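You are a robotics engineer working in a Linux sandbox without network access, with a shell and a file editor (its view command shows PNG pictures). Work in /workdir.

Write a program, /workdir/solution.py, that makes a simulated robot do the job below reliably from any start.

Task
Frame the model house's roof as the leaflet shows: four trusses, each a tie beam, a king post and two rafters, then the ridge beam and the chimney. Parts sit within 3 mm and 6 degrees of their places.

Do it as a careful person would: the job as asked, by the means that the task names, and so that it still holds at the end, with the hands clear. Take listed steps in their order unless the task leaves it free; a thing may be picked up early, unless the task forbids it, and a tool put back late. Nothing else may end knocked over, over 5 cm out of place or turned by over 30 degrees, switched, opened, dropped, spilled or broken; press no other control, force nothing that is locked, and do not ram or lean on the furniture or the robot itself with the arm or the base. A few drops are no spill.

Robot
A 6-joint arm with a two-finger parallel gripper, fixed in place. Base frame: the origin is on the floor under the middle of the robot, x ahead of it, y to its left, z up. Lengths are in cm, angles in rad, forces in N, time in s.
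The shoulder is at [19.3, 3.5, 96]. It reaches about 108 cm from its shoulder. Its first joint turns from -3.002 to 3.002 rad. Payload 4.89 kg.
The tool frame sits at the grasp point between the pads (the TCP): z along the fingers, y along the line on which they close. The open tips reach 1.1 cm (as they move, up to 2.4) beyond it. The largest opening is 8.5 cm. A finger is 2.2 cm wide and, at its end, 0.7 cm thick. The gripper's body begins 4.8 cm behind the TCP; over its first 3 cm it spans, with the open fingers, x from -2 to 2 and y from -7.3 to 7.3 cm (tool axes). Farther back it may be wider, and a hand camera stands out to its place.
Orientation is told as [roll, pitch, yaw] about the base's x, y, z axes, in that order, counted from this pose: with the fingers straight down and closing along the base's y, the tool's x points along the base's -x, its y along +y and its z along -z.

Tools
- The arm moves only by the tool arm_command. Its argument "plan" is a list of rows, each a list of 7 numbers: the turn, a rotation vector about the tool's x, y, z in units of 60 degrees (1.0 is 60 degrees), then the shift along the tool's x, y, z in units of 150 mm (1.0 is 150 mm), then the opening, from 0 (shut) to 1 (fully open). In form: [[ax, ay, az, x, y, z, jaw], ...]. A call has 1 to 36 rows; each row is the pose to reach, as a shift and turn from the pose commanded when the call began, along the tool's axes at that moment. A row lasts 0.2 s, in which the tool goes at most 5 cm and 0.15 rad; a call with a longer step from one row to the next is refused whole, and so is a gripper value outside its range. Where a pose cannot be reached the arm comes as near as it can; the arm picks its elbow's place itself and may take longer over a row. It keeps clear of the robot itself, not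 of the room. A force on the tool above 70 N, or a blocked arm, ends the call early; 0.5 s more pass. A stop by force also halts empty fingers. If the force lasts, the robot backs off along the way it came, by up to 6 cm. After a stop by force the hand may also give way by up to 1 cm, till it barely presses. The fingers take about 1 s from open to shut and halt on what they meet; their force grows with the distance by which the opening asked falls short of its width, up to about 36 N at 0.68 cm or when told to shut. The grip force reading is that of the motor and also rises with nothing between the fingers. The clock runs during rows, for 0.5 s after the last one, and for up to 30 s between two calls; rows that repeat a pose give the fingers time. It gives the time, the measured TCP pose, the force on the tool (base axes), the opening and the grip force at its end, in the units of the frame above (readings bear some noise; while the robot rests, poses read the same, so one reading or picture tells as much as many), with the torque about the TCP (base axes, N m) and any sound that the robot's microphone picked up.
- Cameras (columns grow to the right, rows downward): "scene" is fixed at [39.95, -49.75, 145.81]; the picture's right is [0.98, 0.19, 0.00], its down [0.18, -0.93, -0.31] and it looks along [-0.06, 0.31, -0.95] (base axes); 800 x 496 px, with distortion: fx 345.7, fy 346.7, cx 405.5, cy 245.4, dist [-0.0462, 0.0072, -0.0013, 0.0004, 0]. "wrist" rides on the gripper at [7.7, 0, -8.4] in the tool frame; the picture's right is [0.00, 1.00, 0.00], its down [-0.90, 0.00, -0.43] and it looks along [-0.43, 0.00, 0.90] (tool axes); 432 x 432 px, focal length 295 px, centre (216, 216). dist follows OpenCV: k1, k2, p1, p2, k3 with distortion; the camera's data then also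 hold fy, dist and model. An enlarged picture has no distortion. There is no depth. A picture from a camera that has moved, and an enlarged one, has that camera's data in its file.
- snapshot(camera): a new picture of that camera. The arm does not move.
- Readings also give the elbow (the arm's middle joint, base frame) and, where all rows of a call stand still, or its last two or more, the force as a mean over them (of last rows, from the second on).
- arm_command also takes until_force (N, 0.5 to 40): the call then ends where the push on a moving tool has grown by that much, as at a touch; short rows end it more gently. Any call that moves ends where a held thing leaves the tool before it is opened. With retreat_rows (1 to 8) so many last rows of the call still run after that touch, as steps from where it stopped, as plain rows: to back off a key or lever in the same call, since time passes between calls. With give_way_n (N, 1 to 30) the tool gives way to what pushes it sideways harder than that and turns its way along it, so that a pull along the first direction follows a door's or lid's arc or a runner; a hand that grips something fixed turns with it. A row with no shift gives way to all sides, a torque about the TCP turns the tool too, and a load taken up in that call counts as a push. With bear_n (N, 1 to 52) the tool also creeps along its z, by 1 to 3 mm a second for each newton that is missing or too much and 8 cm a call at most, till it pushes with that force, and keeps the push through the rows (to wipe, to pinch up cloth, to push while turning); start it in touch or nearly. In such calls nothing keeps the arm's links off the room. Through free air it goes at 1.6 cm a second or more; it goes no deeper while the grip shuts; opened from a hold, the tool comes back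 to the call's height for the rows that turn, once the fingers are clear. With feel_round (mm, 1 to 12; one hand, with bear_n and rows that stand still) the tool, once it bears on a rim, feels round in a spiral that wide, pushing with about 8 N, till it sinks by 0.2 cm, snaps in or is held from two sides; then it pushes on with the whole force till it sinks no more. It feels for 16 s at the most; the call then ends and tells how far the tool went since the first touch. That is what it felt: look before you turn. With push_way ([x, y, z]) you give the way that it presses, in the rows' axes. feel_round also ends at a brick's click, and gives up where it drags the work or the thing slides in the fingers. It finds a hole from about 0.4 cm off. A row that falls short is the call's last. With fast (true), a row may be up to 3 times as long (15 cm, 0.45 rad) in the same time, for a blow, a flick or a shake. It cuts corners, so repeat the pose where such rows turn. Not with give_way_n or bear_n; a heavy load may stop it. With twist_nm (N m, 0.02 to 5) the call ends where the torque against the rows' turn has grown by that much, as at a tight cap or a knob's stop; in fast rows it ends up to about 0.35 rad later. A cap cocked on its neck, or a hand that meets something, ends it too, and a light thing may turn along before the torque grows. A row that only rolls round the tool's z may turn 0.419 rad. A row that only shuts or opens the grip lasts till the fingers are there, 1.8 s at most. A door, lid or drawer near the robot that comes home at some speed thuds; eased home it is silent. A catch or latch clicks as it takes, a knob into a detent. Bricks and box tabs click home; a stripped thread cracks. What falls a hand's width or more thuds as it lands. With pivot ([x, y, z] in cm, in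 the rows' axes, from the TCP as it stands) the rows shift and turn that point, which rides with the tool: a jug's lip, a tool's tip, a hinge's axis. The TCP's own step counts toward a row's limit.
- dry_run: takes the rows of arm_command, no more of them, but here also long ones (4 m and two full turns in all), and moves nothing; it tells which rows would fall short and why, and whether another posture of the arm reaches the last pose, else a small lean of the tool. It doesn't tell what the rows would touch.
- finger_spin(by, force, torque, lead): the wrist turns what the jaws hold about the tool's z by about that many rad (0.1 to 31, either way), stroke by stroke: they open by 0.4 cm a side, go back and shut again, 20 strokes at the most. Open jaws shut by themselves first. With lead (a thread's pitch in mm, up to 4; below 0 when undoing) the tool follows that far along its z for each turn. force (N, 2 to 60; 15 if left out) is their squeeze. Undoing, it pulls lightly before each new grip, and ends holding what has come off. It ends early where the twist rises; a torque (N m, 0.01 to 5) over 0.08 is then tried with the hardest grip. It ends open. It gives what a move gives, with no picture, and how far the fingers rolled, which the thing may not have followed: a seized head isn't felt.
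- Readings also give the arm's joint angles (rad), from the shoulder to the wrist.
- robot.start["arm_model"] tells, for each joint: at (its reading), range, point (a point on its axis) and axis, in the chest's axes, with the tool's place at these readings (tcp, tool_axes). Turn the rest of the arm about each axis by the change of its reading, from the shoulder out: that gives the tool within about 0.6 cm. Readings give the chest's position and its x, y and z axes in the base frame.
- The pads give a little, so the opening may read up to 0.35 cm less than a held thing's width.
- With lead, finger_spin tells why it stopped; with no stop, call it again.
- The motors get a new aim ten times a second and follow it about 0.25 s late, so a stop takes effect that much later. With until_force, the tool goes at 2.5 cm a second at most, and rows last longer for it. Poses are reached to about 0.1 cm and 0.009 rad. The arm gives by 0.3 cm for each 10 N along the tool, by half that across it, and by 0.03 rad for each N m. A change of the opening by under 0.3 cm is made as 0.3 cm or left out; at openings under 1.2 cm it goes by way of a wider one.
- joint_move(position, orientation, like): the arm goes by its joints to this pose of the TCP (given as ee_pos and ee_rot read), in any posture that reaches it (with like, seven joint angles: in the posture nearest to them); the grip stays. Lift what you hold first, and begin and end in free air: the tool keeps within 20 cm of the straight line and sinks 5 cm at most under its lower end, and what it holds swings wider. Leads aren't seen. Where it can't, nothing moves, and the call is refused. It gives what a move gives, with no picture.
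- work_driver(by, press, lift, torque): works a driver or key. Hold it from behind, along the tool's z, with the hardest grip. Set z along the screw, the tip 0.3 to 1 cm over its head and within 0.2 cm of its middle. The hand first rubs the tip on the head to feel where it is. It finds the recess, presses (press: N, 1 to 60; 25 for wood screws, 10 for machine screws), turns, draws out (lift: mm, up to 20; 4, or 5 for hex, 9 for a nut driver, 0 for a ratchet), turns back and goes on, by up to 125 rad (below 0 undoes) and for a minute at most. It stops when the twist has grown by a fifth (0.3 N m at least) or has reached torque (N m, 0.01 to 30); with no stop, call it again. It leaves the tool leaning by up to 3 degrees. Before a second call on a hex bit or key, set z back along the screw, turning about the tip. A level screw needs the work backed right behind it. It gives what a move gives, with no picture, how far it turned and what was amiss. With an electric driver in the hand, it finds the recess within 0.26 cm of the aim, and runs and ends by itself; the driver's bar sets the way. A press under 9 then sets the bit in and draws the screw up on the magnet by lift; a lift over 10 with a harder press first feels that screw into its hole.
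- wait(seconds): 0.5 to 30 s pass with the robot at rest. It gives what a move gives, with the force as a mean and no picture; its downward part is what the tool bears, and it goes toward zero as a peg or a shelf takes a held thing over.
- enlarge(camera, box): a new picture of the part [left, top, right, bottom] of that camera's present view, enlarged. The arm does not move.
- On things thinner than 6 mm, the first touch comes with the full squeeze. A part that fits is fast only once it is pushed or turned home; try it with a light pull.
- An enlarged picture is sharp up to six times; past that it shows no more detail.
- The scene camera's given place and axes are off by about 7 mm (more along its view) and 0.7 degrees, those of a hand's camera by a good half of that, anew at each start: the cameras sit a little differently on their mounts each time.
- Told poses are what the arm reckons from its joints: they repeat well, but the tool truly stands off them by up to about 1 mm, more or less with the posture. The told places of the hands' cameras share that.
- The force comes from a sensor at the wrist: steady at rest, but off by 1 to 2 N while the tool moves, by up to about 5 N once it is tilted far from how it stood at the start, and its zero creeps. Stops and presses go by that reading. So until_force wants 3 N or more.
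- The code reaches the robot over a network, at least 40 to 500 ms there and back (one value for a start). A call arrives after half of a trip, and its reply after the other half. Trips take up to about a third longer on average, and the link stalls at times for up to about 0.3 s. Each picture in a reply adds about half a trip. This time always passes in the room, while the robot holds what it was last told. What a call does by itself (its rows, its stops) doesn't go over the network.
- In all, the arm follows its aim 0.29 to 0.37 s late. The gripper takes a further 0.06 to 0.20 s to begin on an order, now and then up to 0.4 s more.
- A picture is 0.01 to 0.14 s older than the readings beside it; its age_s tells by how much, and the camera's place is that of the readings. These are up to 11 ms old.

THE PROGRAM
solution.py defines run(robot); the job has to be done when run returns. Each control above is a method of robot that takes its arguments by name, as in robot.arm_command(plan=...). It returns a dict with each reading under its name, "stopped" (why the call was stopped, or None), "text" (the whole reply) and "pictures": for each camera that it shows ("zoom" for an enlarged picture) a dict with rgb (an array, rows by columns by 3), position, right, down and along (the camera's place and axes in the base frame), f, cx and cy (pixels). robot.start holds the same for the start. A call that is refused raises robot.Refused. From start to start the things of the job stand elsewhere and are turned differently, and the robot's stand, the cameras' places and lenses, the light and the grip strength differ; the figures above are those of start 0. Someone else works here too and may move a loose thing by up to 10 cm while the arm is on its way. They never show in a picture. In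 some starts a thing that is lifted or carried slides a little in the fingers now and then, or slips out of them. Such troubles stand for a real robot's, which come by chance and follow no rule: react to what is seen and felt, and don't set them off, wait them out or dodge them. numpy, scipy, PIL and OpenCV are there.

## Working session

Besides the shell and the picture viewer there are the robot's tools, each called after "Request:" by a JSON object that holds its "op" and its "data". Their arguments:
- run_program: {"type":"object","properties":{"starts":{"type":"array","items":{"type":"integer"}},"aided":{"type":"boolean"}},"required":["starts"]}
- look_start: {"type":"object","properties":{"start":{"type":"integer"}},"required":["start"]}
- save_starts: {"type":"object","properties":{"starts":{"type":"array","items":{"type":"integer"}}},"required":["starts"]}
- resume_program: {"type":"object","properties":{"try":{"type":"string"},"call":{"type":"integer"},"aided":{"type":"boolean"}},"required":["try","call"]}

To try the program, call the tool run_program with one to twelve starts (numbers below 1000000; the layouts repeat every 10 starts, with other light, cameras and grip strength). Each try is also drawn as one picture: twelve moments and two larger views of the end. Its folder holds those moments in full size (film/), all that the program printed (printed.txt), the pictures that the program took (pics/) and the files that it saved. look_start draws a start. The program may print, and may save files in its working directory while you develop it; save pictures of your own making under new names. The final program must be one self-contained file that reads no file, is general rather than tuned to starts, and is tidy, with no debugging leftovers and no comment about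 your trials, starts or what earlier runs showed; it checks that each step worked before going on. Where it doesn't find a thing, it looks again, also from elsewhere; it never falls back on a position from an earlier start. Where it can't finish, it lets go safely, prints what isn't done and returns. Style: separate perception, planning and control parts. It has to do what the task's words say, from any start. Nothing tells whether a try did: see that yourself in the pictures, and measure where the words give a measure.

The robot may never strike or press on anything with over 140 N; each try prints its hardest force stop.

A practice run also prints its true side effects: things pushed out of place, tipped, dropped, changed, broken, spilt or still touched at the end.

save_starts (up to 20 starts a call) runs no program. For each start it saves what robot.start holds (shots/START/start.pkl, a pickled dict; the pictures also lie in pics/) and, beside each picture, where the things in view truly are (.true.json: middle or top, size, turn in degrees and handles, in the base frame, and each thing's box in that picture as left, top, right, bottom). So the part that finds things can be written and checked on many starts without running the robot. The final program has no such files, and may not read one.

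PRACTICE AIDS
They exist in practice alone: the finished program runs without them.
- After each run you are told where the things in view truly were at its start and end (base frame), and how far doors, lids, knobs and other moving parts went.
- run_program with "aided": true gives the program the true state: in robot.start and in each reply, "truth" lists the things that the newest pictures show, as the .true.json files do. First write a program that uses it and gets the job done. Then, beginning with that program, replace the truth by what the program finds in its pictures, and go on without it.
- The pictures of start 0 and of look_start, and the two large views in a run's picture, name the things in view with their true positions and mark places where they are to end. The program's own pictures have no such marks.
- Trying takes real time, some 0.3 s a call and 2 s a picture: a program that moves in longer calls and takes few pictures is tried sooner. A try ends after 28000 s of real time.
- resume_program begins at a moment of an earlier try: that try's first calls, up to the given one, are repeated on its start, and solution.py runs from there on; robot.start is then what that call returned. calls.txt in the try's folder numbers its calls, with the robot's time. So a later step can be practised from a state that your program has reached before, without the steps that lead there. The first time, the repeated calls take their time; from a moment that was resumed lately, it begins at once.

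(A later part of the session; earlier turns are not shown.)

Request:
{"op": "run_program", "data": {"starts": [6], "aided": true}}

```text
start 6: the program crashed; ended at 0 s after 1 calls; force stops 0; side effects: none; picture: runs/002_start6/film.png
truly, at the start (base frame, cm): model house middle [52.2, 43.9, 77.8], turned -42.0 degrees; rafter middle [24.4, 48.9, 74.7], turned -49.0 degrees; rafter middle [35.6, 52.8, 75.0], turned 38.0 degrees; rafter middle [56.5, 61.8, 74.7], turned 83.0 degrees; rafter middle [27.6, 57.8, 75.3], turned -164.0 degrees; rafter middle [11.6, 63.0, 74.7], turned -143.0 degrees; rafter middle [21.3, 69.9, 77.2], turned -48.0 degrees; rafter middle [19.4, 80.3, 74.7], turned -165.0 degrees; rafter middle [22.8, 71.9, 75.3], turned 0.0 degrees; tie beam middle [61.4, 26.8, 74.7], turned -144.0 degrees; king post middle [76.0, 0.8, 79.5], turned -25.0 degrees; tie beam middle [64.8, 20.2, 74.7], turned 49.0 degrees; king post middle [78.0, 5.1, 79.5], turned -25.0 degrees; tie beam middle [73.7, 20.0, 74.7], turned -126.0 degrees; king post middle [80.0, 9.4, 79.5], turned -25.0 degrees; tie beam middle [81.3, 40.8, 74.7], turned -62.0 degrees
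truly, at the end (base frame, cm): model house middle [52.2, 43.9, 77.8], turned -42.0 degrees; rafter middle [24.4, 48.9, 74.7], turned -49.0 degrees; rafter middle [35.6, 52.8, 75.0], turned 38.0 degrees; rafter middle [56.5, 61.8, 74.7], turned 83.0 degrees; rafter middle [27.6, 57.8, 75.3], turned -164.0 degrees; rafter middle [11.6, 63.0, 74.7], turned -143.0 degrees; rafter middle [21.3, 69.9, 77.2], turned -48.0 degrees; rafter middle [19.4, 80.3, 74.7], turned -165.0 degrees; rafter middle [22.8, 71.9, 75.3], turned 0.0 degrees; tie beam middle [61.4, 26.8, 74.7], turned -144.0 degrees; king post middle [76.0, 0.8, 79.5], turned -25.0 degrees; tie beam middle [64.8, 20.2, 74.7], turned 49.0 degrees; king post middle [78.0, 5.1, 79.5], turned -25.0 degrees; tie beam middle [73.7, 20.0, 74.7], turned -126.0 degrees; king post middle [80.0, 9.4, 79.5], turned -25.0 degrees; tie beam middle [81.3, 40.8, 74.7], turned -62.0 degrees
2.0
{'name': 'model house', 'centre': [52.2, 43.9, 77.8], 'size': [26.5, 23.0, 7.7], 'yaw': -42.0, 'tilt': 0, 'foot_top_z': [74.0, 81.7]}
{'name': 'rafter', 'centre': [24.4, 48.9, 74.7], 'size': [9.5, 1.4, 5.2], 'yaw': -49.0, 'tilt': 90, 'foot_top_z': [74.0, 75.4]}
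{'name': 'rafter', 'centre': [35.6, 52.8, 75.0], 'size': [9.5, 1.4, 5.2], 'yaw': 38.0, 'tilt': 99, 'foot_top_z': [73.9, 76.2]}
{'name': 'rafter', 'centre': [56.5, 61.8, 74.7], 'size': [9.5, 1.4, 5.2], 'yaw': 83.0, 'tilt': 90, 'foot_top_z': [74.0, 75.4]}
{'name': 'rafter', 'centre': [27.6, 57.8, 75.3], 'size': [9.5, 1.4, 5.2], 'yaw': -164.0, 'tilt': 90, 'foot_top_z': [74.6, 76.0]}
{'name': 'rafter', 'centre': [11.6, 63.0, 74.7], 'size': [9.5, 1.4, 5.2], 'yaw': -143.0, 'tilt': 90, 'foot_top_z': [74.0, 75.4]}
{'name': 'rafter', 'centre': [21.3, 69.9, 77.2], 'size': [9.5, 1.4, 5.2], 'yaw': -48.0, 'tilt': 0, 'foot_top_z': [74.6, 79.8]}
{'name': 'rafter', 'centre': [19.4, 80.3, 74.7], 'size': [9.5, 1.4, 5.2], 'yaw': -165.0, 'tilt': 90, 'foot_top_z': [74.0, 75.4]}
{'name': 'rafter', 'centre': [22.8, 71.9, 75.3], 'size': [9.5, 1.4, 5.2], 'yaw': 0.0, 'tilt': 90, 'foot_top_z': [74.6, 76.0]}
{'name': 'tie beam', 'centre': [61.4, 26.8, 74.7], 'size': [20.8, 1.4, 1.4], 'yaw': -144.0, 'tilt': 0, 'foot_top_z': [74.0, 75.4]}
{'name': 'king post', 'centre': [76.0, 0.8, 79.5], 'size': [5.4, 1.4, 9.8], 'yaw': -25.0, 'tilt': 0, 'foot_top_z': [74.6, 84.4]}
{'name': 'tie beam', 'centre': [64.8, 20.2, 74.7], 'size': [20.8, 1.4, 1.4], 'yaw': 49.0, 'tilt': 0, 'foot_top_z': [74.0, 75.4]}
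{'name': 'king post', 'centre': [78.0, 5.1, 79.5], 'size': [5.4, 1.4, 9.8], 'yaw': -25.0, 'tilt': 0, 'foot_top_z': [74.6, 84.4]}
{'name': 'tie beam', 'centre': [73.7, 20.0, 74.7], 'size': [20.8, 1.4, 1.4], 'yaw': -126.0, 'tilt': 0, 'foot_top_z': [74.0, 75.4]}
{'name': 'king post', 'centre': [80.0, 9.4, 79.5], 'size': [5.4, 1.4, 9.8], 'yaw': -25.0, 'tilt': 0, 'foot_top_z': [74.6, 84.4]}
{'name': 'tie beam', 'centre': [81.3, 40.8, 74.7], 'size': [20.8, 1.4, 1.4], 'yaw': -62.0, 'tilt': 0, 'foot_top_z': [74.0, 75.4]}
['Refused', 'start']
Traceback (most recent call last):
  File "solution.py", line 10, in run
    print(r['pictures']['zoom']['rgb'].shape, r['t'])
                                              ~^^^^^
KeyError: 't'
```

Request:
{"op": "look_start", "data": {"start": 7}}

```text
t: 0.0
ee_pos: [34.49, 41.94, 106.79]
ee_rot: [0.002, 0.0, 0.002]
wrist_force: [0.0, 0.0, 0.0]
wrist_torque: [0.0, 0.0, 0.0]
finger_gap: 8.53
grasp_force: 0.0
joint angles: [0.705, 0.009, 0.0, 1.754, 1.765, 1.569, 0.705]
elbow: [5.9, 0.79, 138.5]
chest position: [-0.01, 0.01, 96.01]
chest axes: [[1.0, 0.0004, 0.0], [-0.0004, 1.0, 0.0], [0.0, 0.0, 1.0]]
pictures: runs/003_start7/pics/000_scene.png, runs/003_start7/pics/000_wrist.png
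```

```bash
cd /workdir; cat > solution.py <<'E'
import numpy as np, pickle, json
def run(robot):
    for box in ([270,40,440,240],[275,90,360,175],[340,50,425,135],[300,150,385,235],[350,110,435,195],[390,190,540,330],[300,290,480,470],[300,215,400,315],[520,130,610,200]):
        r=robot.enlarge(camera='scene',box=box)
        print(r['pictures']['zoom']['rgb'].shape)
    print(r['text'], r.keys(), {k:v for k,v in r['pictures']['zoom'].items() if k!='rgb'})
    r=robot.enlarge(camera='wrist',box=[100,100,300,300])
    print(r['text'], r.keys(), {k:v for k,v in r['pictures']['zoom'].items() if k!='rgb'},r['pictures']['zoom']['rgb'].shape)
    r=robot.enlarge(camera='wrist',box=[0,0,432,432])
    print(r['text'], r.keys(), {k:v for k,v in r['pictures']['zoom'].items() if k!='rgb'},r['pictures']['zoom']['rgb'].shape)
    r=robot.snapshot(camera='wrist')
    print(r['text'], r.keys())
    r=robot.wait(seconds=0.5)
    print(r['text'], r.keys())
    r=robot.arm_command(plan=[[0,0,0,0,0,0,1]])
    print(r['text'], r.keys(), r['pictures'].keys())
    r=robot.dry_run(plan=[[0,0,0,0,0,0,1],[0,0,0,-6,0,0,1]])
    print(r)
E
```

```text
(no output)
```

Request:
{"op": "run_program", "data": {"starts": [6]}}

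```text
start 6: the program ran to its end; ended at 5 s after 15 calls; force stops 0; side effects: none; picture: runs/004_start6/film.png
truly, at the start (base frame, cm): model house middle [52.2, 43.9, 77.8], turned -42.0 degrees; rafter middle [24.4, 48.9, 74.7], turned -49.0 degrees; rafter middle [35.6, 52.8, 75.0], turned 38.0 degrees; rafter middle [56.5, 61.8, 74.7], turned 83.0 degrees; rafter middle [27.6, 57.8, 75.3], turned -164.0 degrees; rafter middle [11.6, 63.0, 74.7], turned -143.0 degrees; rafter middle [21.3, 69.9, 77.2], turned -48.0 degrees; rafter middle [19.4, 80.3, 74.7], turned -165.0 degrees; rafter middle [22.8, 71.9, 75.3], turned 0.0 degrees; tie beam middle [61.4, 26.8, 74.7], turned -144.0 degrees; king post middle [76.0, 0.8, 79.5], turned -25.0 degrees; tie beam middle [64.8, 20.2, 74.7], turned 49.0 degrees; king post middle [78.0, 5.1, 79.5], turned -25.0 degrees; tie beam middle [73.7, 20.0, 74.7], turned -126.0 degrees; king post middle [80.0, 9.4, 79.5], turned -25.0 degrees; tie beam middle [81.3, 40.8, 74.7], turned -62.0 degrees
truly, at the end (base frame, cm): model house middle [52.2, 43.9, 77.8], turned -42.0 degrees; rafter middle [24.4, 48.9, 74.7], turned -49.0 degrees; rafter middle [35.6, 52.8, 75.0], turned 38.0 degrees; rafter middle [56.5, 61.8, 74.7], turned 83.0 degrees; rafter middle [27.6, 57.8, 75.3], turned -164.0 degrees; rafter middle [11.6, 63.0, 74.7], turned -143.0 degrees; rafter middle [21.3, 69.9, 77.2], turned -48.0 degrees; rafter middle [19.4, 80.3, 74.7], turned -165.0 degrees; rafter middle [22.8, 71.9, 75.3], turned 0.0 degrees; tie beam middle [61.4, 26.8, 74.7], turned -144.0 degrees; king post middle [76.0, 0.8, 79.5], turned -25.0 degrees; tie beam middle [64.8, 20.2, 74.7], turned 49.0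 degrees; king post middle [78.0, 5.1, 79.5], turned -25.0 degrees; tie beam middle [73.7, 20.0, 74.7], turned -126.0 degrees; king post middle [80.0, 9.4, 79.5], turned -25.0 degrees; tie beam middle [81.3, 40.8, 74.7], turned -62.0 degrees
728.5, 'cy': 816.0, 'age_s': 0.07}
2.16 times; it has an f, cx and cy of its own dict_keys(['stopped', 'text', '2.16 times; it has an f, cx and cy of its own', 'pictures']) {'position': array([ 47.96,  -7.31, 116.42]), 'right': array([-1.e-03,  1.e+00, -4.e-04]), 'down': array([0.9031, 0.001 , 0.4295]), 'along': array([ 0.4295,  0.    , -0.9031]), 'f': 636.7, 'cx': 250.6, 'cy': 250.6, 'age_s': 0.097} (432, 432, 3)
1.00 times; it has an f, cx and cy of its own dict_keys(['stopped', 'text', '1.00 times; it has an f, cx and cy of its own', 'pictures']) {'position': array([ 47.96,  -7.31, 116.42]), 'right': array([-9.e-04,  1.e+00, -4.e-04]), 'down': array([0.9031, 0.001 , 0.4295]), 'along': array([ 0.4295,  0.    , -0.9031]), 'f': 294.8, 'cx': 216.0, 'cy': 216.0, 'age_s': 0.067} (432, 432, 3)
taken dict_keys(['stopped', 'text', 'taken', 'pictures'])
t: 3.5
ee_pos: [55.54, -7.37, 108.0]
ee_rot: [0.0, 0.0, 0.002]
wrist_force: [0.1, -0.1, 0.1]
mean force: [0.19, 0.0, -0.03]
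wrist_torque: [0.02, 0.01, 0.01]
finger_gap: 8.51
grasp_force: 0.0
joint angles: [-0.419, -0.01, 0.0, 1.742, 1.731, 1.571, -0.419]
elbow: [5.91, 0.81, 138.49]
chest position: [0.0, -0.0, 95.99]
chest axes: [[1.0, 0.0, 0.0], [0.0, 1.0, 0.0], [0.0, 0.0, 1.0]] dict_keys(['stopped', 'text', 't', 'ee_pos', 'ee_rot', 'wrist_force', 'mean force', 'wrist_torque', 'finger_gap', 'grasp_force', 'joint angles', 'elbow', 'chest position', 'chest axes', 'pictures'])
t: 4.5
ee_pos: [55.54, -7.37, 108.0]
ee_rot: [0.0, 0.0, 0.002]
wrist_force: [0.4, -0.1, 0.1]
mean force: [0.18, -0.03, -0.01]
wrist_torque: [0.01, 0.05, 0.0]
finger_gap: 8.51
grasp_force: 0.0
joint angles: [-0.419, -0.01, 0.0, 1.742, 1.731, 1.571, -0.419]
elbow: [5.91, 0.81, 138.49]
joints allow a turn about the tool's z of: [3.491, -2.618]
chest position: [0.0, -0.0, 95.99]
chest axes: [[1.0, 0.0, 0.0], [0.0, 1.0, 0.0], [0.0, 0.0, 1.0]] dict_keys(['stopped', 'text', 't', 'ee_pos', 'ee_rot', 'wrist_force', 'mean force', 'wrist_torque', 'finger_gap', 'grasp_force', 'joint angles', 'elbow', "joints allow a turn about the tool's z of", 'chest position', 'chest axes', 'pictures']) dict_keys([])
{'stopped': None, 'text': 'would fall short: row 2 (row 2: joint 3 at its end (1 is at the shoulder); short by 55.5 cm and 0.0 rad; no clear posture reaches the last pose from here)', 'would fall short': 'row 2 (row 2: joint 3 at its end (1 is at the shoulder); short by 55.5 cm and 0.0 rad; no clear posture reaches the last pose from here)', 'pictures': {}}
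```

View /workdir/runs/003_start7/pics/000_scene.png

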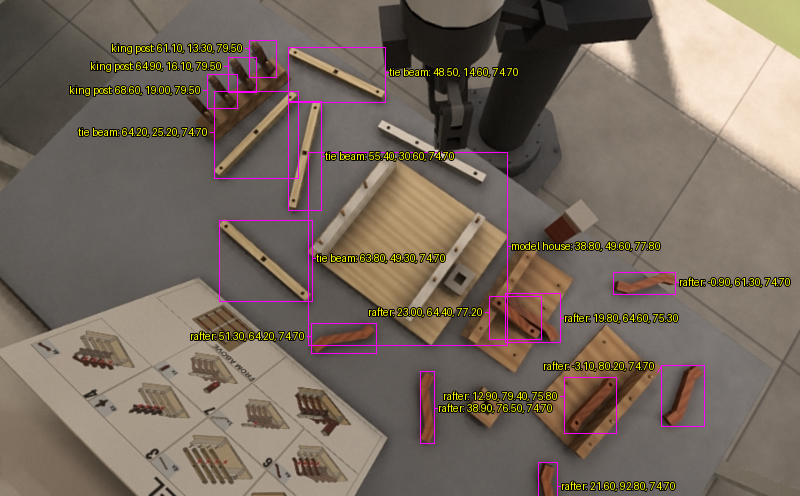

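```bash
cd /workdir; ls runs/004_start6 runs/004_start6/pics; head -20 runs/004_start6/printed.txt; cat runs/004_start6/calls.txt; python3 -c "
import cv2, numpy as np, glob
fs=sorted(glob.glob('runs/004_start6/pics/*zoom.png'))
ims=[cv2.imread(f) for f in fs]
print([i.shape for i in ims])
def pad(i): 
    o=np.zeros((800,800,3),np.uint8); o[:i.shape[0],:i.shape[1]]=i; return o
cv2.imwrite('v/a.png',np.vstack([np.hstack([pad(i) for i in ims[1:3]]),np.hstack([pad(i) for i in ims[3:5]])]))
cv2.imwrite('v/b.png',np.vstack([np.hstack([pad(i) for i in ims[5:7]]),np.hstack([pad(i) for i in ims[7:9]])]))
"
```

```text
runs/004_start6:
calls.txt
film
film.png
pics
printed.txt
solution.py

runs/004_start6/pics:
000_scene.json
000_scene.png
000_wrist.json
000_wrist.png
001_zoom.json
001_zoom.png
002_zoom.json
002_zoom.png
003_zoom.json
003_zoom.png
004_zoom.json
004_zoom.png
005_zoom.json
005_zoom.png
006_zoom.json
006_zoom.png
007_zoom.json
007_zoom.png
008_zoom.json
008_zoom.png
009_zoom.json
009_zoom.png
010_zoom.json
010_zoom.png
011_zoom.json
011_zoom.png
012_wrist.json
012_wrist.png
(499, 800, 3)
(499, 800, 3)
(499, 800, 3)
(499, 800, 3)
(499, 800, 3)
(499, 800, 3)
(499, 800, 3)
(499, 800, 3)
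(499, 800, 3)
6.98 times; it has an f, cx and cy of its own dict_keys(['stopped', 'text', '6.98 times; it has an f, cx and cy of its own', 'pictures']) {'position': array([  5.48,  64.93, 145.93]), 'right': array([-0.1345, -0.9909,  0.    ]), 'down': array([-0.7949,  0.1079, -0.5971]), 'along': array([ 0.5916, -0.0803, -0.8022]), 'f': 2496.2, 'cx': -728.5, 'cy': 816.0, 'age_s': 0.07}
2.16 times; it has an f, cx and cy of its own dict_keys(['stopped', 'text', '2.16 times; it has an f, cx and cy of its own', 'pictures']) {'position': array([ 47.96,  -7.31, 116.42]), 'right': array([-1.e-03,  1.e+00, -4.e-04]), 'down': array([0.9031, 0.001 , 0.4295]), 'along': array([ 0.4295,  0.    , -0.9031]), 'f': 636.7, 'cx': 250.6, 'cy': 250.6, 'age_s': 0.097} (432, 432, 3)
1.00 times; it has an f, cx and cy of its own dict_keys(['stopped', 'text', '1.00 times; it has an f, cx and cy of its own', 'pictures']) {'position': array([ 47.96,  -7.31, 116.42]), 'right': array([-9.e-04,  1.e+00, -4.e-04]), 'down': array([0.9031, 0.001 , 0.4295]), 'along': array([ 0.4295,  0.    , -0.9031]), 'f': 294.8, 'cx': 216.0, 'cy': 216.0, 'age_s': 0.067} (432, 432, 3)
taken dict_keys(['stopped', 'text', 'taken', 'pictures'])
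t: 3.5
ee_pos: [55.54, -7.37, 108.0]
ee_rot: [0.0, 0.0, 0.002]
wrist_force: [0.1, -0.1, 0.1]
mean force: [0.19, 0.0, -0.03]
wrist_torque: [0.02, 0.01, 0.01]
finger_gap: 8.51
1 0.1 s enlarge
2 0.3 s enlarge
3 0.5 s enlarge
4 0.8 s enlarge
5 1.0 s enlarge
6 1.2 s enlarge
7 1.4 s enlarge
8 1.6 s enlarge
9 1.8 s enlarge
10 2.0 s enlarge
11 2.1 s enlarge
12 2.3 s snapshot
13 3.5 s wait
14 4.5 s arm_command
15 4.6 s dry_run
[(499, 800, 3), (499, 800, 3), (499, 800, 3), (499, 800, 3), (499, 800, 3), (499, 800, 3), (499, 800, 3), (499, 800, 3), (499, 800, 3), (432, 432, 3), (432, 432, 3)]
```

View /workdir/v/a.png

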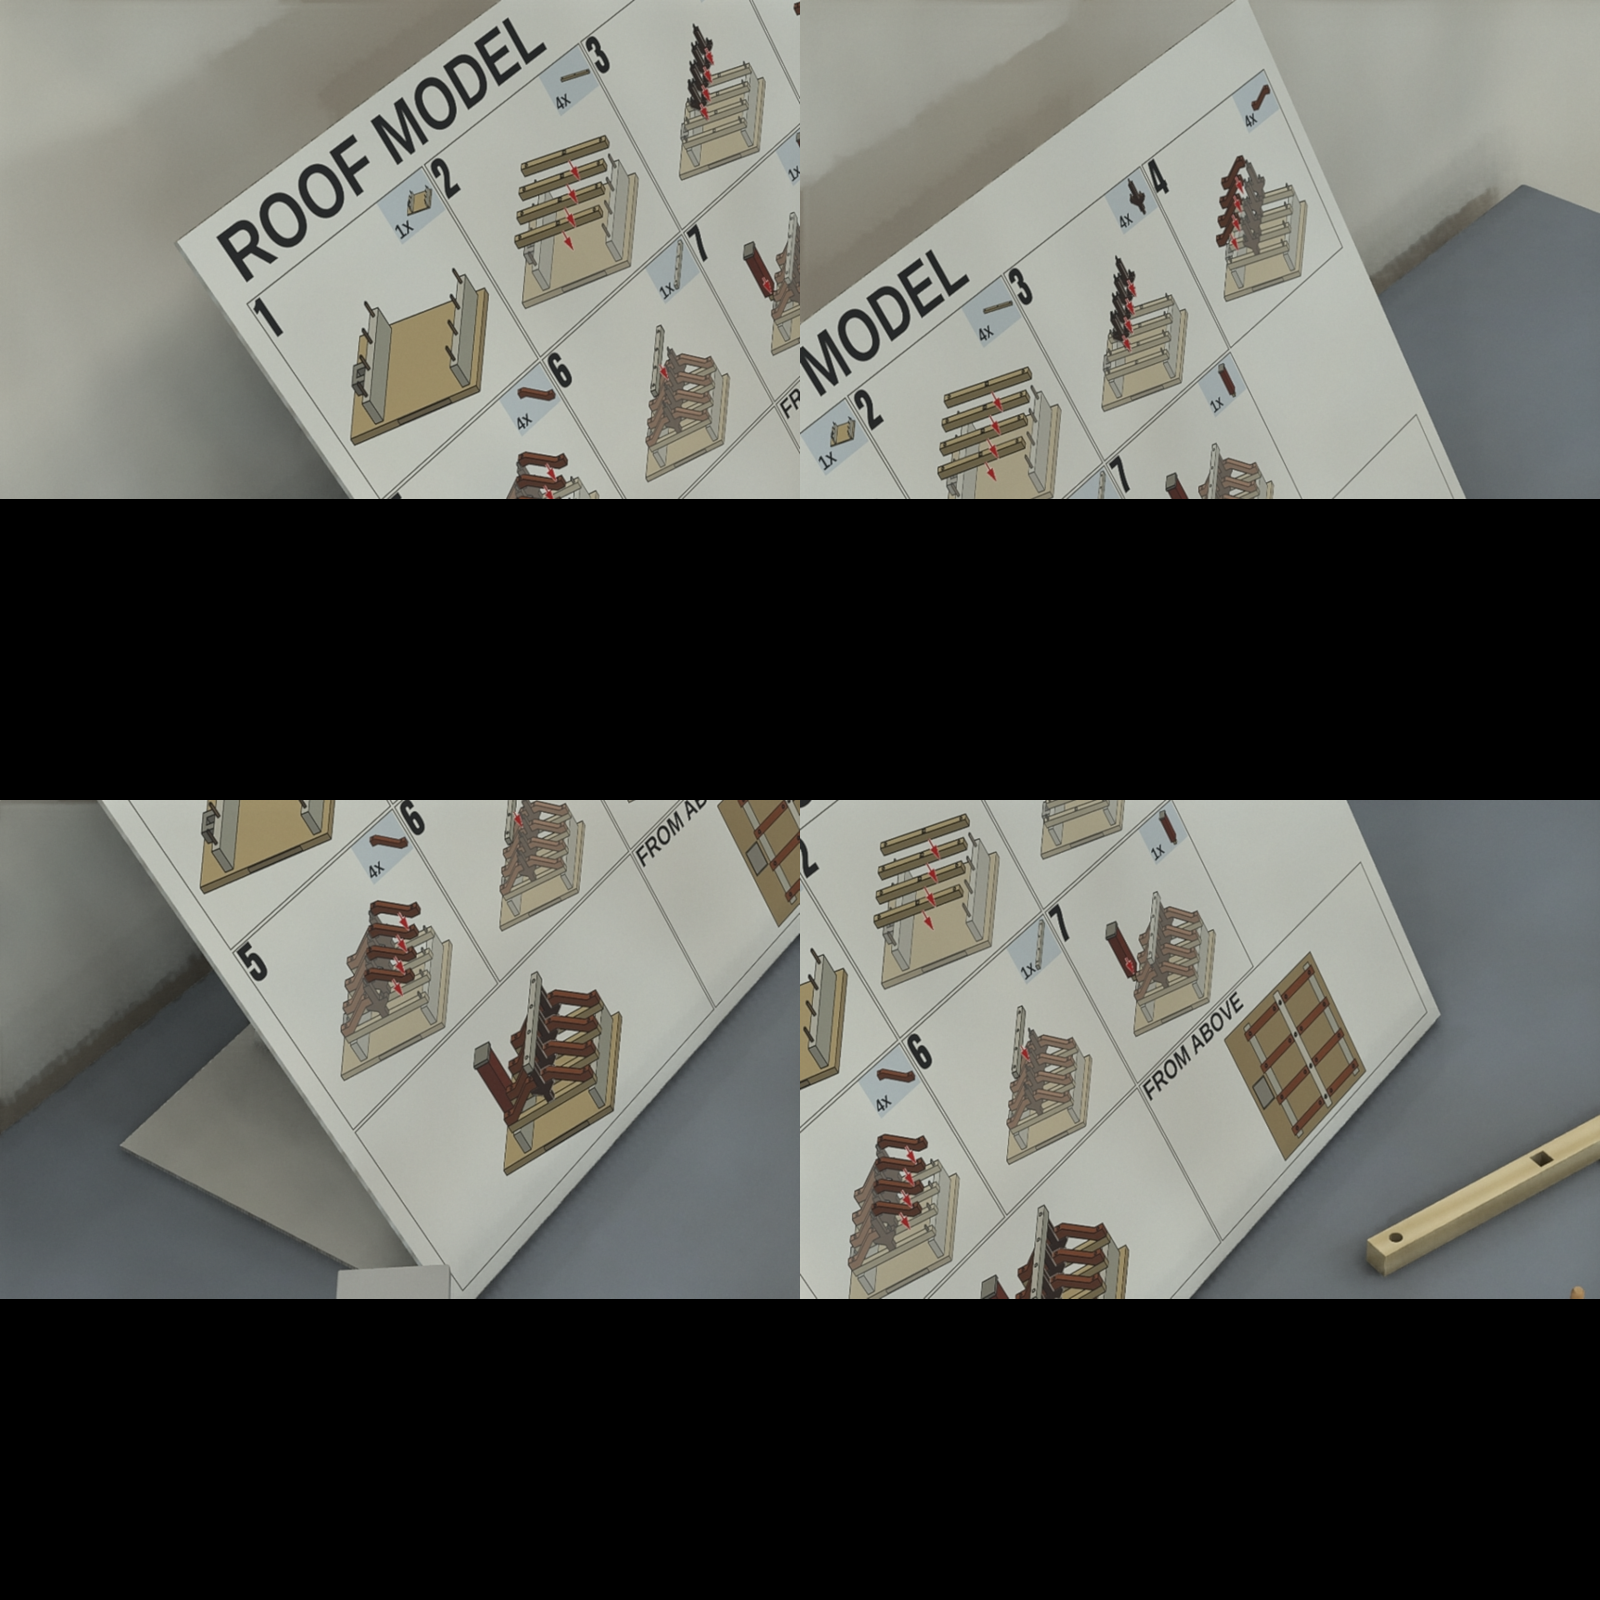

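View /workdir/v/b.png

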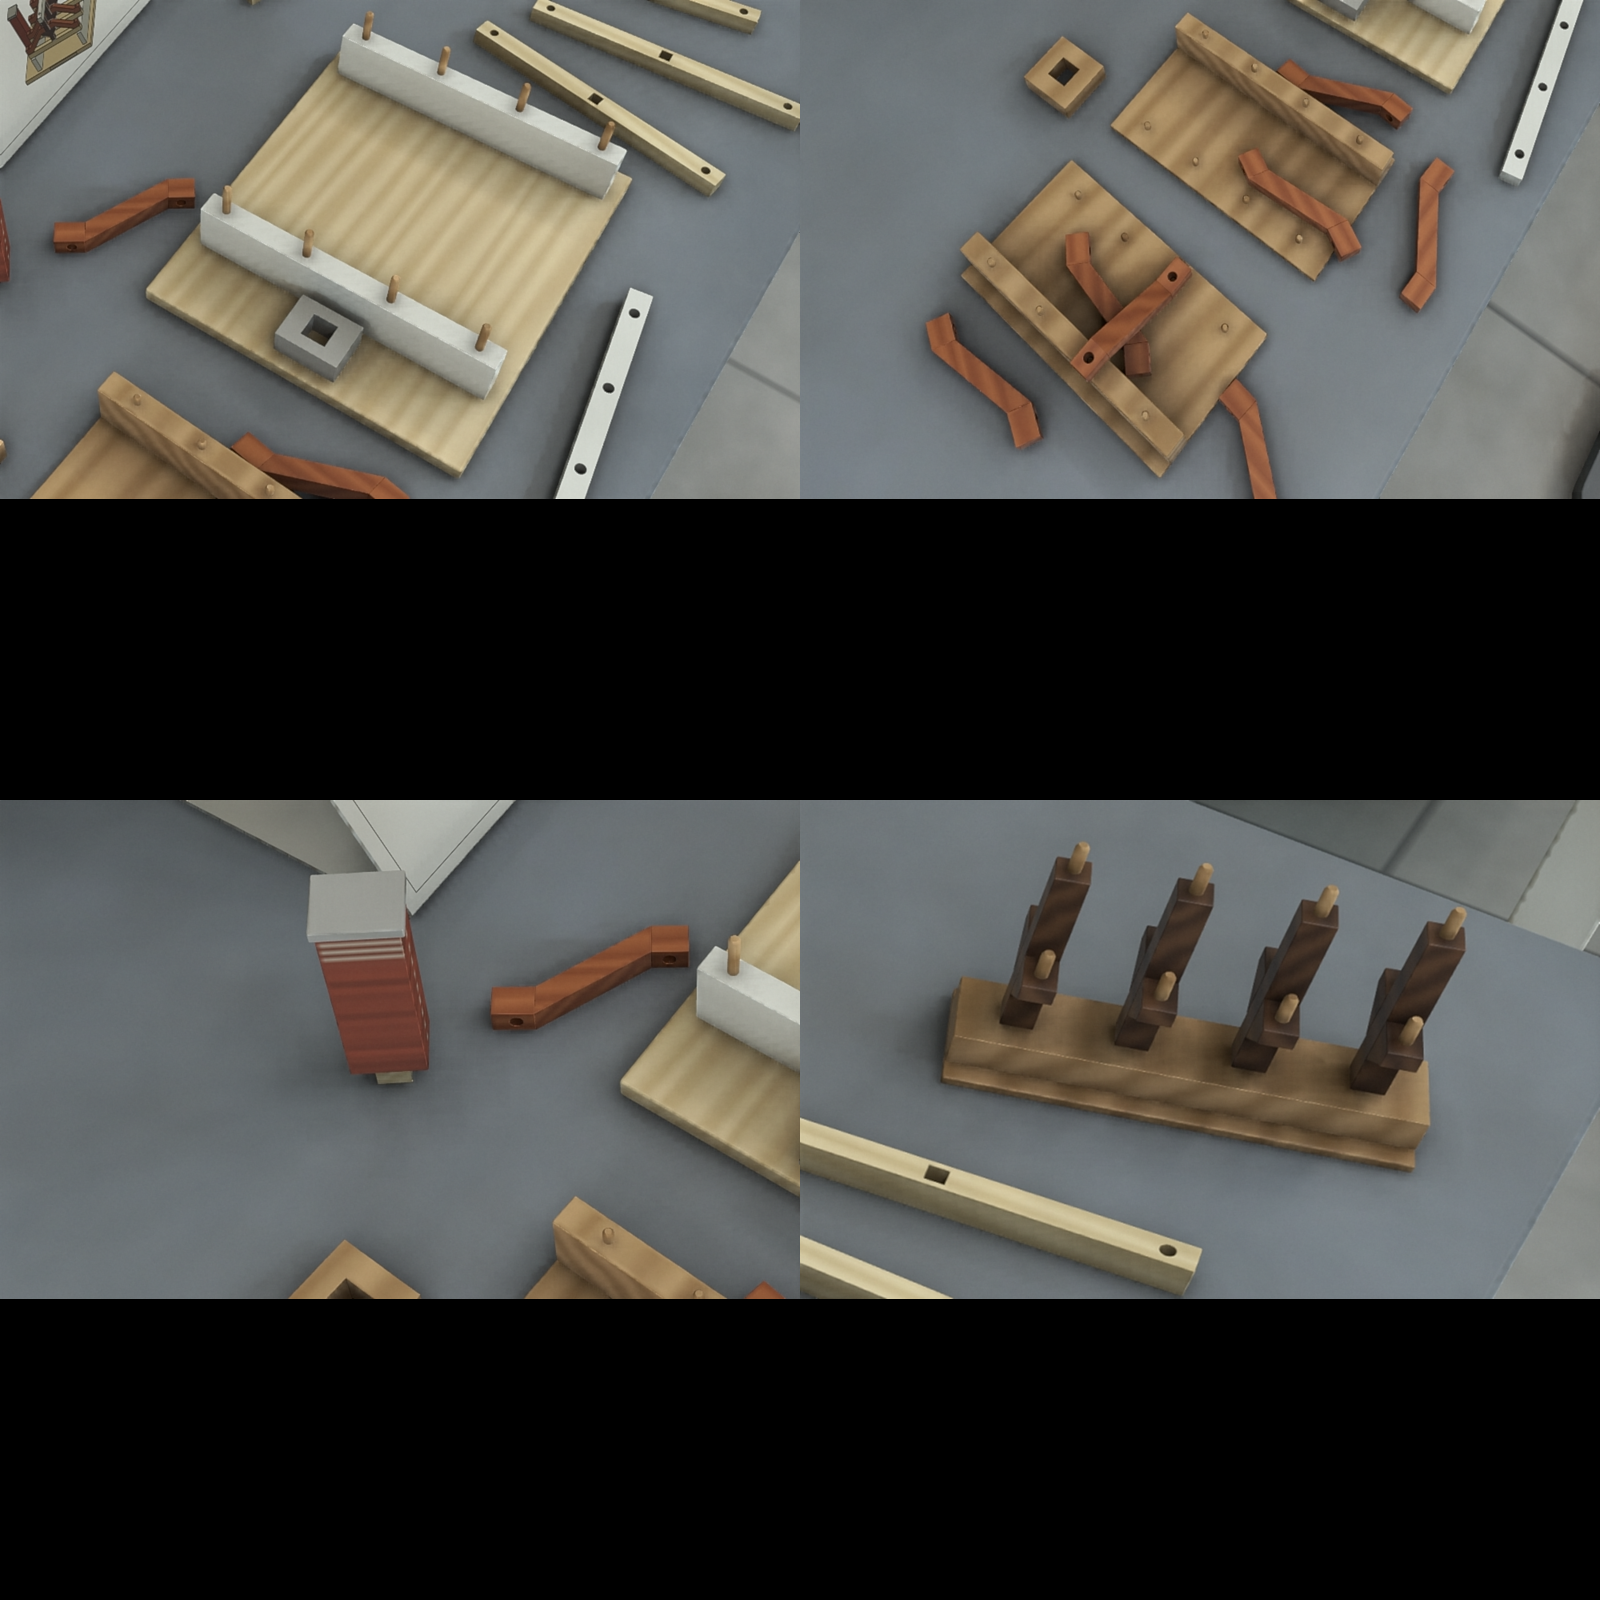

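```bash
mkdir -p /workdir/dev; cd /workdir; cat > dev/basic.py <<'E'
import numpy as np, pickle, json
from scipy.spatial.transform import Rotation as Rot
R0=np.diag([-1.,1,-1])
def T_of(R,p):
    T=np.eye(4);T[:3,:3]=R;T[:3,3]=p;return T
def pose_of(r): return T_of(Rot.from_euler('xyz',r['ee_rot']).as_matrix()@R0,r['ee_pos'])
def cam_T(p): return T_of(np.c_[p['right'],p['down'],p['along']],p['position'])
def Rz(a): return Rot.from_euler('z',a,degrees=True).as_matrix()
def Ry(a): return Rot.from_euler('y',a,degrees=True).as_matrix()
def Rx(a): return Rot.from_euler('x',a,degrees=True).as_matrix()
class Arm:
    def __init__(s,robot):
        s.robot=robot; s.r=robot.start; s.T=pose_of(s.r); s.jaw=1.0
        s.X=np.linalg.inv(s.T)@cam_T(robot.start['pictures']['wrist']) if 'wrist' in robot.start['pictures'] else None
        s.log=[]
    def rows(s,Ts,step=4.5,rs=0.14):
        out=[];prev=s.T;inv=np.linalg.inv(s.T)
        for T in Ts:
            rv=Rot.from_matrix(prev[:3,:3].T@T[:3,:3]).as_rotvec(); d=T[:3,3]-prev[:3,3]
            n=max(1,int(np.ceil(max(np.linalg.norm(d)/step,np.linalg.norm(rv)/rs))))
            for i in range(1,n+1):
                out.append(T_of(prev[:3,:3]@Rot.from_rotvec(rv*i/n).as_matrix(),prev[:3,3]+d*i/n))
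            prev=T
        return out
    def go(s,*Ts,jaw=None,hold=1,step=4.5,**kw):
        if jaw is not None: s.jaw=jaw
        ps=s.rows(Ts,step); ps+= [ps[-1]]*hold
        while ps:
            inv=np.linalg.inv(s.T); plan=[]
            for P in ps[:36]:
                D=inv@P
                plan.append([*map(float,Rot.from_matrix(D[:3,:3]).as_rotvec()/(np.pi/3)),*map(float,D[:3,3]/15),float(s.jaw)])
            s.r=s.robot.arm_command(plan=plan,**kw); last=ps[:36][-1]; ps=ps[36:]
            m=pose_of(s.r)
            if s.r['stopped']:
                print('stopped',s.r['stopped']); s.T=m; break
            s.T=last
        e=np.linalg.inv(Ts[-1])@pose_of(s.r)
        print('t',s.r['t'],'err',np.round(e[:3,3],2),np.round(Rot.from_matrix(e[:3,:3]).as_rotvec(),3),'F',s.r['wrist_force'],'gap',s.r['finger_gap'],s.r['grasp_force'],'q',s.r['joint angles'])
        return s.r
    def view(s,target,yaw,tilt,dist,roll=0):
        # camera axis leans by tilt from straight down toward heading yaw
        Rc=Rz(yaw)@Rx(roll)@Ry(-tilt)@np.c_[[0,1,0],[1,0,0],[0,0,-1]]
        C=T_of(Rc,np.array(target)-dist*Rc[:,2])
        return C@np.linalg.inv(s.X)
    def shot(s,name,zoom=1,c=(216,216)):
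        h=216/zoom
        r=s.robot.enlarge(camera='wrist',box=[c[0]-h,c[1]-h,c[0]+h,c[1]+h]) if zoom>1 else s.robot.snapshot(camera='wrist')
        p=list(r['pictures'].values())[0]; p=dict(p,name=name,tool=pose_of(s.r),gap=s.r['finger_gap'],q=s.r['joint angles'])
        s.log.append(p); return p
    def scene(s,name,pt,zoom):
        p=s.robot.start['pictures']['scene']; q=np.linalg.inv(cam_T(p))@np.r_[pt,1]; x,y=q[:2]/q[2]; r2=x*x+y*y
        k=1+p['dist'][0]*r2+p['dist'][1]*r2*r2 if 'dist' in p else 1
        u,v=p['cx']+p['f']*x*k,p['cy']+p['f']*y*k; H,W=p['rgb'].shape[:2]
        r=s.robot.enlarge(camera='scene',box=[max(0,u-W/2/zoom),max(0,v-H/2/zoom),min(W,u+W/2/zoom),min(H,v+H/2/zoom)])
        s.log.append(dict(r['pictures']['zoom'],name=name,tool=pose_of(s.r),gap=s.r['finger_gap'],q=s.r['joint angles']))
    def save(s): pickle.dump(s.log,open('log.pkl','wb'))
E
cat dev/basic.py > solution.py; cat >> solution.py <<'E'
def run(robot):
    a=Arm(robot)
    print(np.round(a.X,4))
    def L(name,t,yaw,tilt,dist,zoom,roll=0):
        a.go(a.view(t,yaw,tilt,dist,roll),hold=2); a.shot(name,zoom)
    H=[52.2,43.9,78]
    L('posts_a',[78,5,80],0,0,32,2.2)
    L('posts_b',[76,0.8,80],65,50,26,3)
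    L('posts_c',[79,7,80],-25,50,32,2.2)
    L('posts_d',[76,0.8,80],40,30,26,3)
    L('tie_a',[73.7,20,75],36-90+30,0,36,2)
    L('house_a',H,48,0,42,1.8)
    L('house_b',H,48,35,42,1.8)
    L('house_c',H,110,30,42,1.8)
    L('house_d',H,-20,30,42,1.8)
    L('raft_a',[24.4,48.9,75.4],41,0,28,3.4)
    L('raft_b',[24.4,48.9,75.4],41,35,28,3.4)
    L('rack_a',[21.3,69.9,76],42,0,36,2)
    L('rack_b',[21.3,69.9,76],42,45,36,2.4)
    L('rack_c',[21.3,69.9,76],110,35,36,2.4)
    a.go(a.view([40,55,74],48,0,55)); a.shot('wide')
    a.save()
E
```

```text
(no output)
```

Request:
{"op": "run_program", "data": {"starts": [6]}}

```text
start 6: the program ran to its end; ended at 47 s after 30 calls; force stops 0; side effects: none; picture: runs/005_start6/film.png
truly, at the start (base frame, cm): model house middle [52.2, 43.9, 77.8], turned -42.0 degrees; rafter middle [24.4, 48.9, 74.7], turned -49.0 degrees; rafter middle [35.6, 52.8, 75.0], turned 38.0 degrees; rafter middle [56.5, 61.8, 74.7], turned 83.0 degrees; rafter middle [27.6, 57.8, 75.3], turned -164.0 degrees; rafter middle [11.6, 63.0, 74.7], turned -143.0 degrees; rafter middle [21.3, 69.9, 77.2], turned -48.0 degrees; rafter middle [19.4, 80.3, 74.7], turned -165.0 degrees; rafter middle [22.8, 71.9, 75.3], turned 0.0 degrees; tie beam middle [61.4, 26.8, 74.7], turned -144.0 degrees; king post middle [76.0, 0.8, 79.5], turned -25.0 degrees; tie beam middle [64.8, 20.2, 74.7], turned 49.0 degrees; king post middle [78.0, 5.1, 79.5], turned -25.0 degrees; tie beam middle [73.7, 20.0, 74.7], turned -126.0 degrees; king post middle [80.0, 9.4, 79.5], turned -25.0 degrees; tie beam middle [81.3, 40.8, 74.7], turned -62.0 degrees
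truly, at the end (base frame, cm): model house middle [52.2, 43.9, 77.8], turned -42.0 degrees; rafter middle [24.4, 48.9, 74.7], turned -49.0 degrees; rafter middle [35.6, 52.8, 75.0], turned 38.0 degrees; rafter middle [56.5, 61.8, 74.7], turned 83.0 degrees; rafter middle [27.6, 57.8, 75.3], turned -164.0 degrees; rafter middle [11.6, 63.0, 74.7], turned -143.0 degrees; rafter middle [21.3, 69.9, 77.2], turned -48.0 degrees; rafter middle [19.4, 80.3, 74.7], turned -165.0 degrees; rafter middle [22.8, 71.9, 75.3], turned 0.0 degrees; tie beam middle [61.4, 26.8, 74.7], turned -144.0 degrees; king post middle [76.0, 0.8, 79.5], turned -25.0 degrees; tie beam middle [64.8, 20.2, 74.7], turned 49.0 degrees; king post middle [78.0, 5.1, 79.5], turned -25.0 degrees; tie beam middle [73.7, 20.0, 74.7], turned -126.0 degrees; king post middle [80.0, 9.4, 79.5], turned -25.0 degrees; tie beam middle [81.3, 40.8, 74.7], turned -62.0 degrees
[[-1.1000e-03 -9.0310e-01 -4.2950e-01  7.5899e+00]
 [ 1.0000e+00 -8.0000e-04 -9.0000e-04  7.5200e-02]
 [ 4.0000e-04 -4.2950e-01  9.0310e-01 -8.4200e+00]
 [ 0.0000e+00  0.0000e+00  0.0000e+00  1.0000e+00]]
t 3.0 err [ 0.09 -0.06  0.07] [-0.    -0.002 -0.002] F [1.5, -1.9, -0.2] gap 8.51 0.0 q [-0.099, 1.168, 0.0, 0.023, 0.75, 1.613, -0.094]
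t 6.6 err [ 0.02 -0.01 -0.05] [ 0.004 -0.002  0.002] F [1.3, 1.2, -0.5] gap 8.51 0.1 q [-0.48, 0.456, 0.0, 1.642, 2.082, 1.14, -1.618]
t 10.4 err [-0.04 -0.01  0.02] [ 0.002 -0.     0.001] F [0.6, 0.8, 0.5] gap 8.51 0.0 q [0.072, 0.26, 0.0, 1.927, 2.567, 1.775, 0.469]
t 13.6 err [ 0.1  -0.01  0.05] [-0.002 -0.002 -0.001] F [0.7, 0.4, -0.2] gap 8.51 0.1 q [-0.265, 0.435, 0.0, 1.564, 2.044, 1.503, -0.963]
t 16.8 err [-0.01 -0.03  0.02] [-0.001 -0.001 -0.001] F [0.8, -1.2, -0.7] gap 8.51 0.1 q [0.012, 0.852, 0.0, 0.67, 1.114, 1.391, 0.391]
t 19.9 err [-0.04 -0.08 -0.01] [-0.001 -0.001  0.001] F [1.1, -1.4, 1.9] gap 8.51 0.0 q [0.597, 0.742, 0.0, 0.627, 0.935, 1.672, -0.218]
t 22.3 err [-0.03  0.01 -0.02] [ 0.002 -0.001  0.001] F [0.6, 0.3, 0.2] gap 8.51 0.0 q [0.421, -0.122, 0.0, 1.963, 1.997, 1.504, -0.412]
t 25.3 err [ 0.05 -0.05 -0.02] [ 0.001 -0.004  0.004] F [0.9, 0.0, -0.2] gap 8.51 0.0 q [0.302, 0.222, 0.0, 1.522, 1.738, 1.487, -1.614]
t 30.1 err [-0.1  -0.02 -0.04] [-0.003 -0.002 -0.002] F [1.0, 0.7, 0.1] gap 8.51 0.0 q [0.754, 0.199, 0.0, 1.559, 1.799, 1.642, 1.098]
t 33.2 err [-0.08 -0.02 -0.12] [-0.002  0.    -0.   ] F [1.2, -1.7, 1.3] gap 8.51 0.0 q [0.899, 0.443, 0.0, 1.539, 1.546, 1.491, 0.164]
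t 35.6 err [-0.08 -0.03 -0.01] [-0.002 -0.     0.001] F [0.9, 0.8, 0.4] gap 8.51 0.1 q [1.012, 0.009, 0.0, 2.25, 2.421, 1.618, 0.291]
t 38.4 err [-0.08 -0.03 -0.04] [-0.     0.003  0.003] F [1.6, -1.7, 1.4] gap 8.51 0.0 q [1.096, 0.929, 0.0, 0.497, 1.005, 1.417, 0.332]
t 41.0 err [-0.08 -0.09 -0.04] [0.001 0.003 0.002] F [1.3, 1.4, -0.8] gap 8.51 0.2 q [1.358, 0.232, 0.0, 1.908, 2.419, 1.766, 0.599]
t 44.1 err [ 0.03 -0.09 -0.07] [ 0.002 -0.004  0.001] F [0.3, -0.2, -0.8] gap 8.51 0.1 q [0.979, 0.271, 0.0, 1.71, 2.084, 1.435, -0.934]
t 47.0 err [0.04 0.6  1.17] [ 0.01  -0.034 -0.057] F [0.2, -1.1, 1.7] gap 8.51 0.1 q [0.824, 0.927, 0.0, 0.056, 0.574, 1.585, -0.072]
```

```bash
cd /workdir; ls runs/005_start6; cat > dev/mont.py <<'E'
import sys,pickle,cv2,numpy as np
def mont(ims,cols,out,size=None,labels=None):
    h=max(i.shape[0] for i in ims);w=max(i.shape[1] for i in ims)
    if size: 
        k=size/w; ims=[cv2.resize(i,None,fx=k,fy=k,interpolation=cv2.INTER_AREA if k<1 else cv2.INTER_CUBIC) for i in ims]; h=max(i.shape[0] for i in ims);w=max(i.shape[1] for i in ims)
    rows=(len(ims)+cols-1)//cols; o=np.zeros((rows*h,cols*w,3),np.uint8)
    for n,i in enumerate(ims):
        y,x=n//cols*h,n%cols*w; o[y:y+i.shape[0],x:x+i.shape[1]]=i
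        if labels: cv2.putText(o,str(labels[n]),(x+3,y+14),0,0.5,(0,255,255),1)
    cv2.imwrite(out,o)
if __name__=='__main__':
    log=pickle.load(open(sys.argv[1],'rb'))
    idx=eval(sys.argv[2]) if len(sys.argv)>2 else range(len(log))
    mont([log[i]['rgb'][:,:,::-1] for i in idx],int(sys.argv[3]) if len(sys.argv)>3 else 4,'/workdir/v/a.png',int(sys.argv[4]) if len(sys.argv)>4 else None,[f"{i} {log[i].get('name','')}" for i in idx])
E
python3 dev/mont.py runs/005_start6/log.pkl
```

```text
calls.txt
film
film.png
log.pkl
pics
printed.txt
solution.py
```

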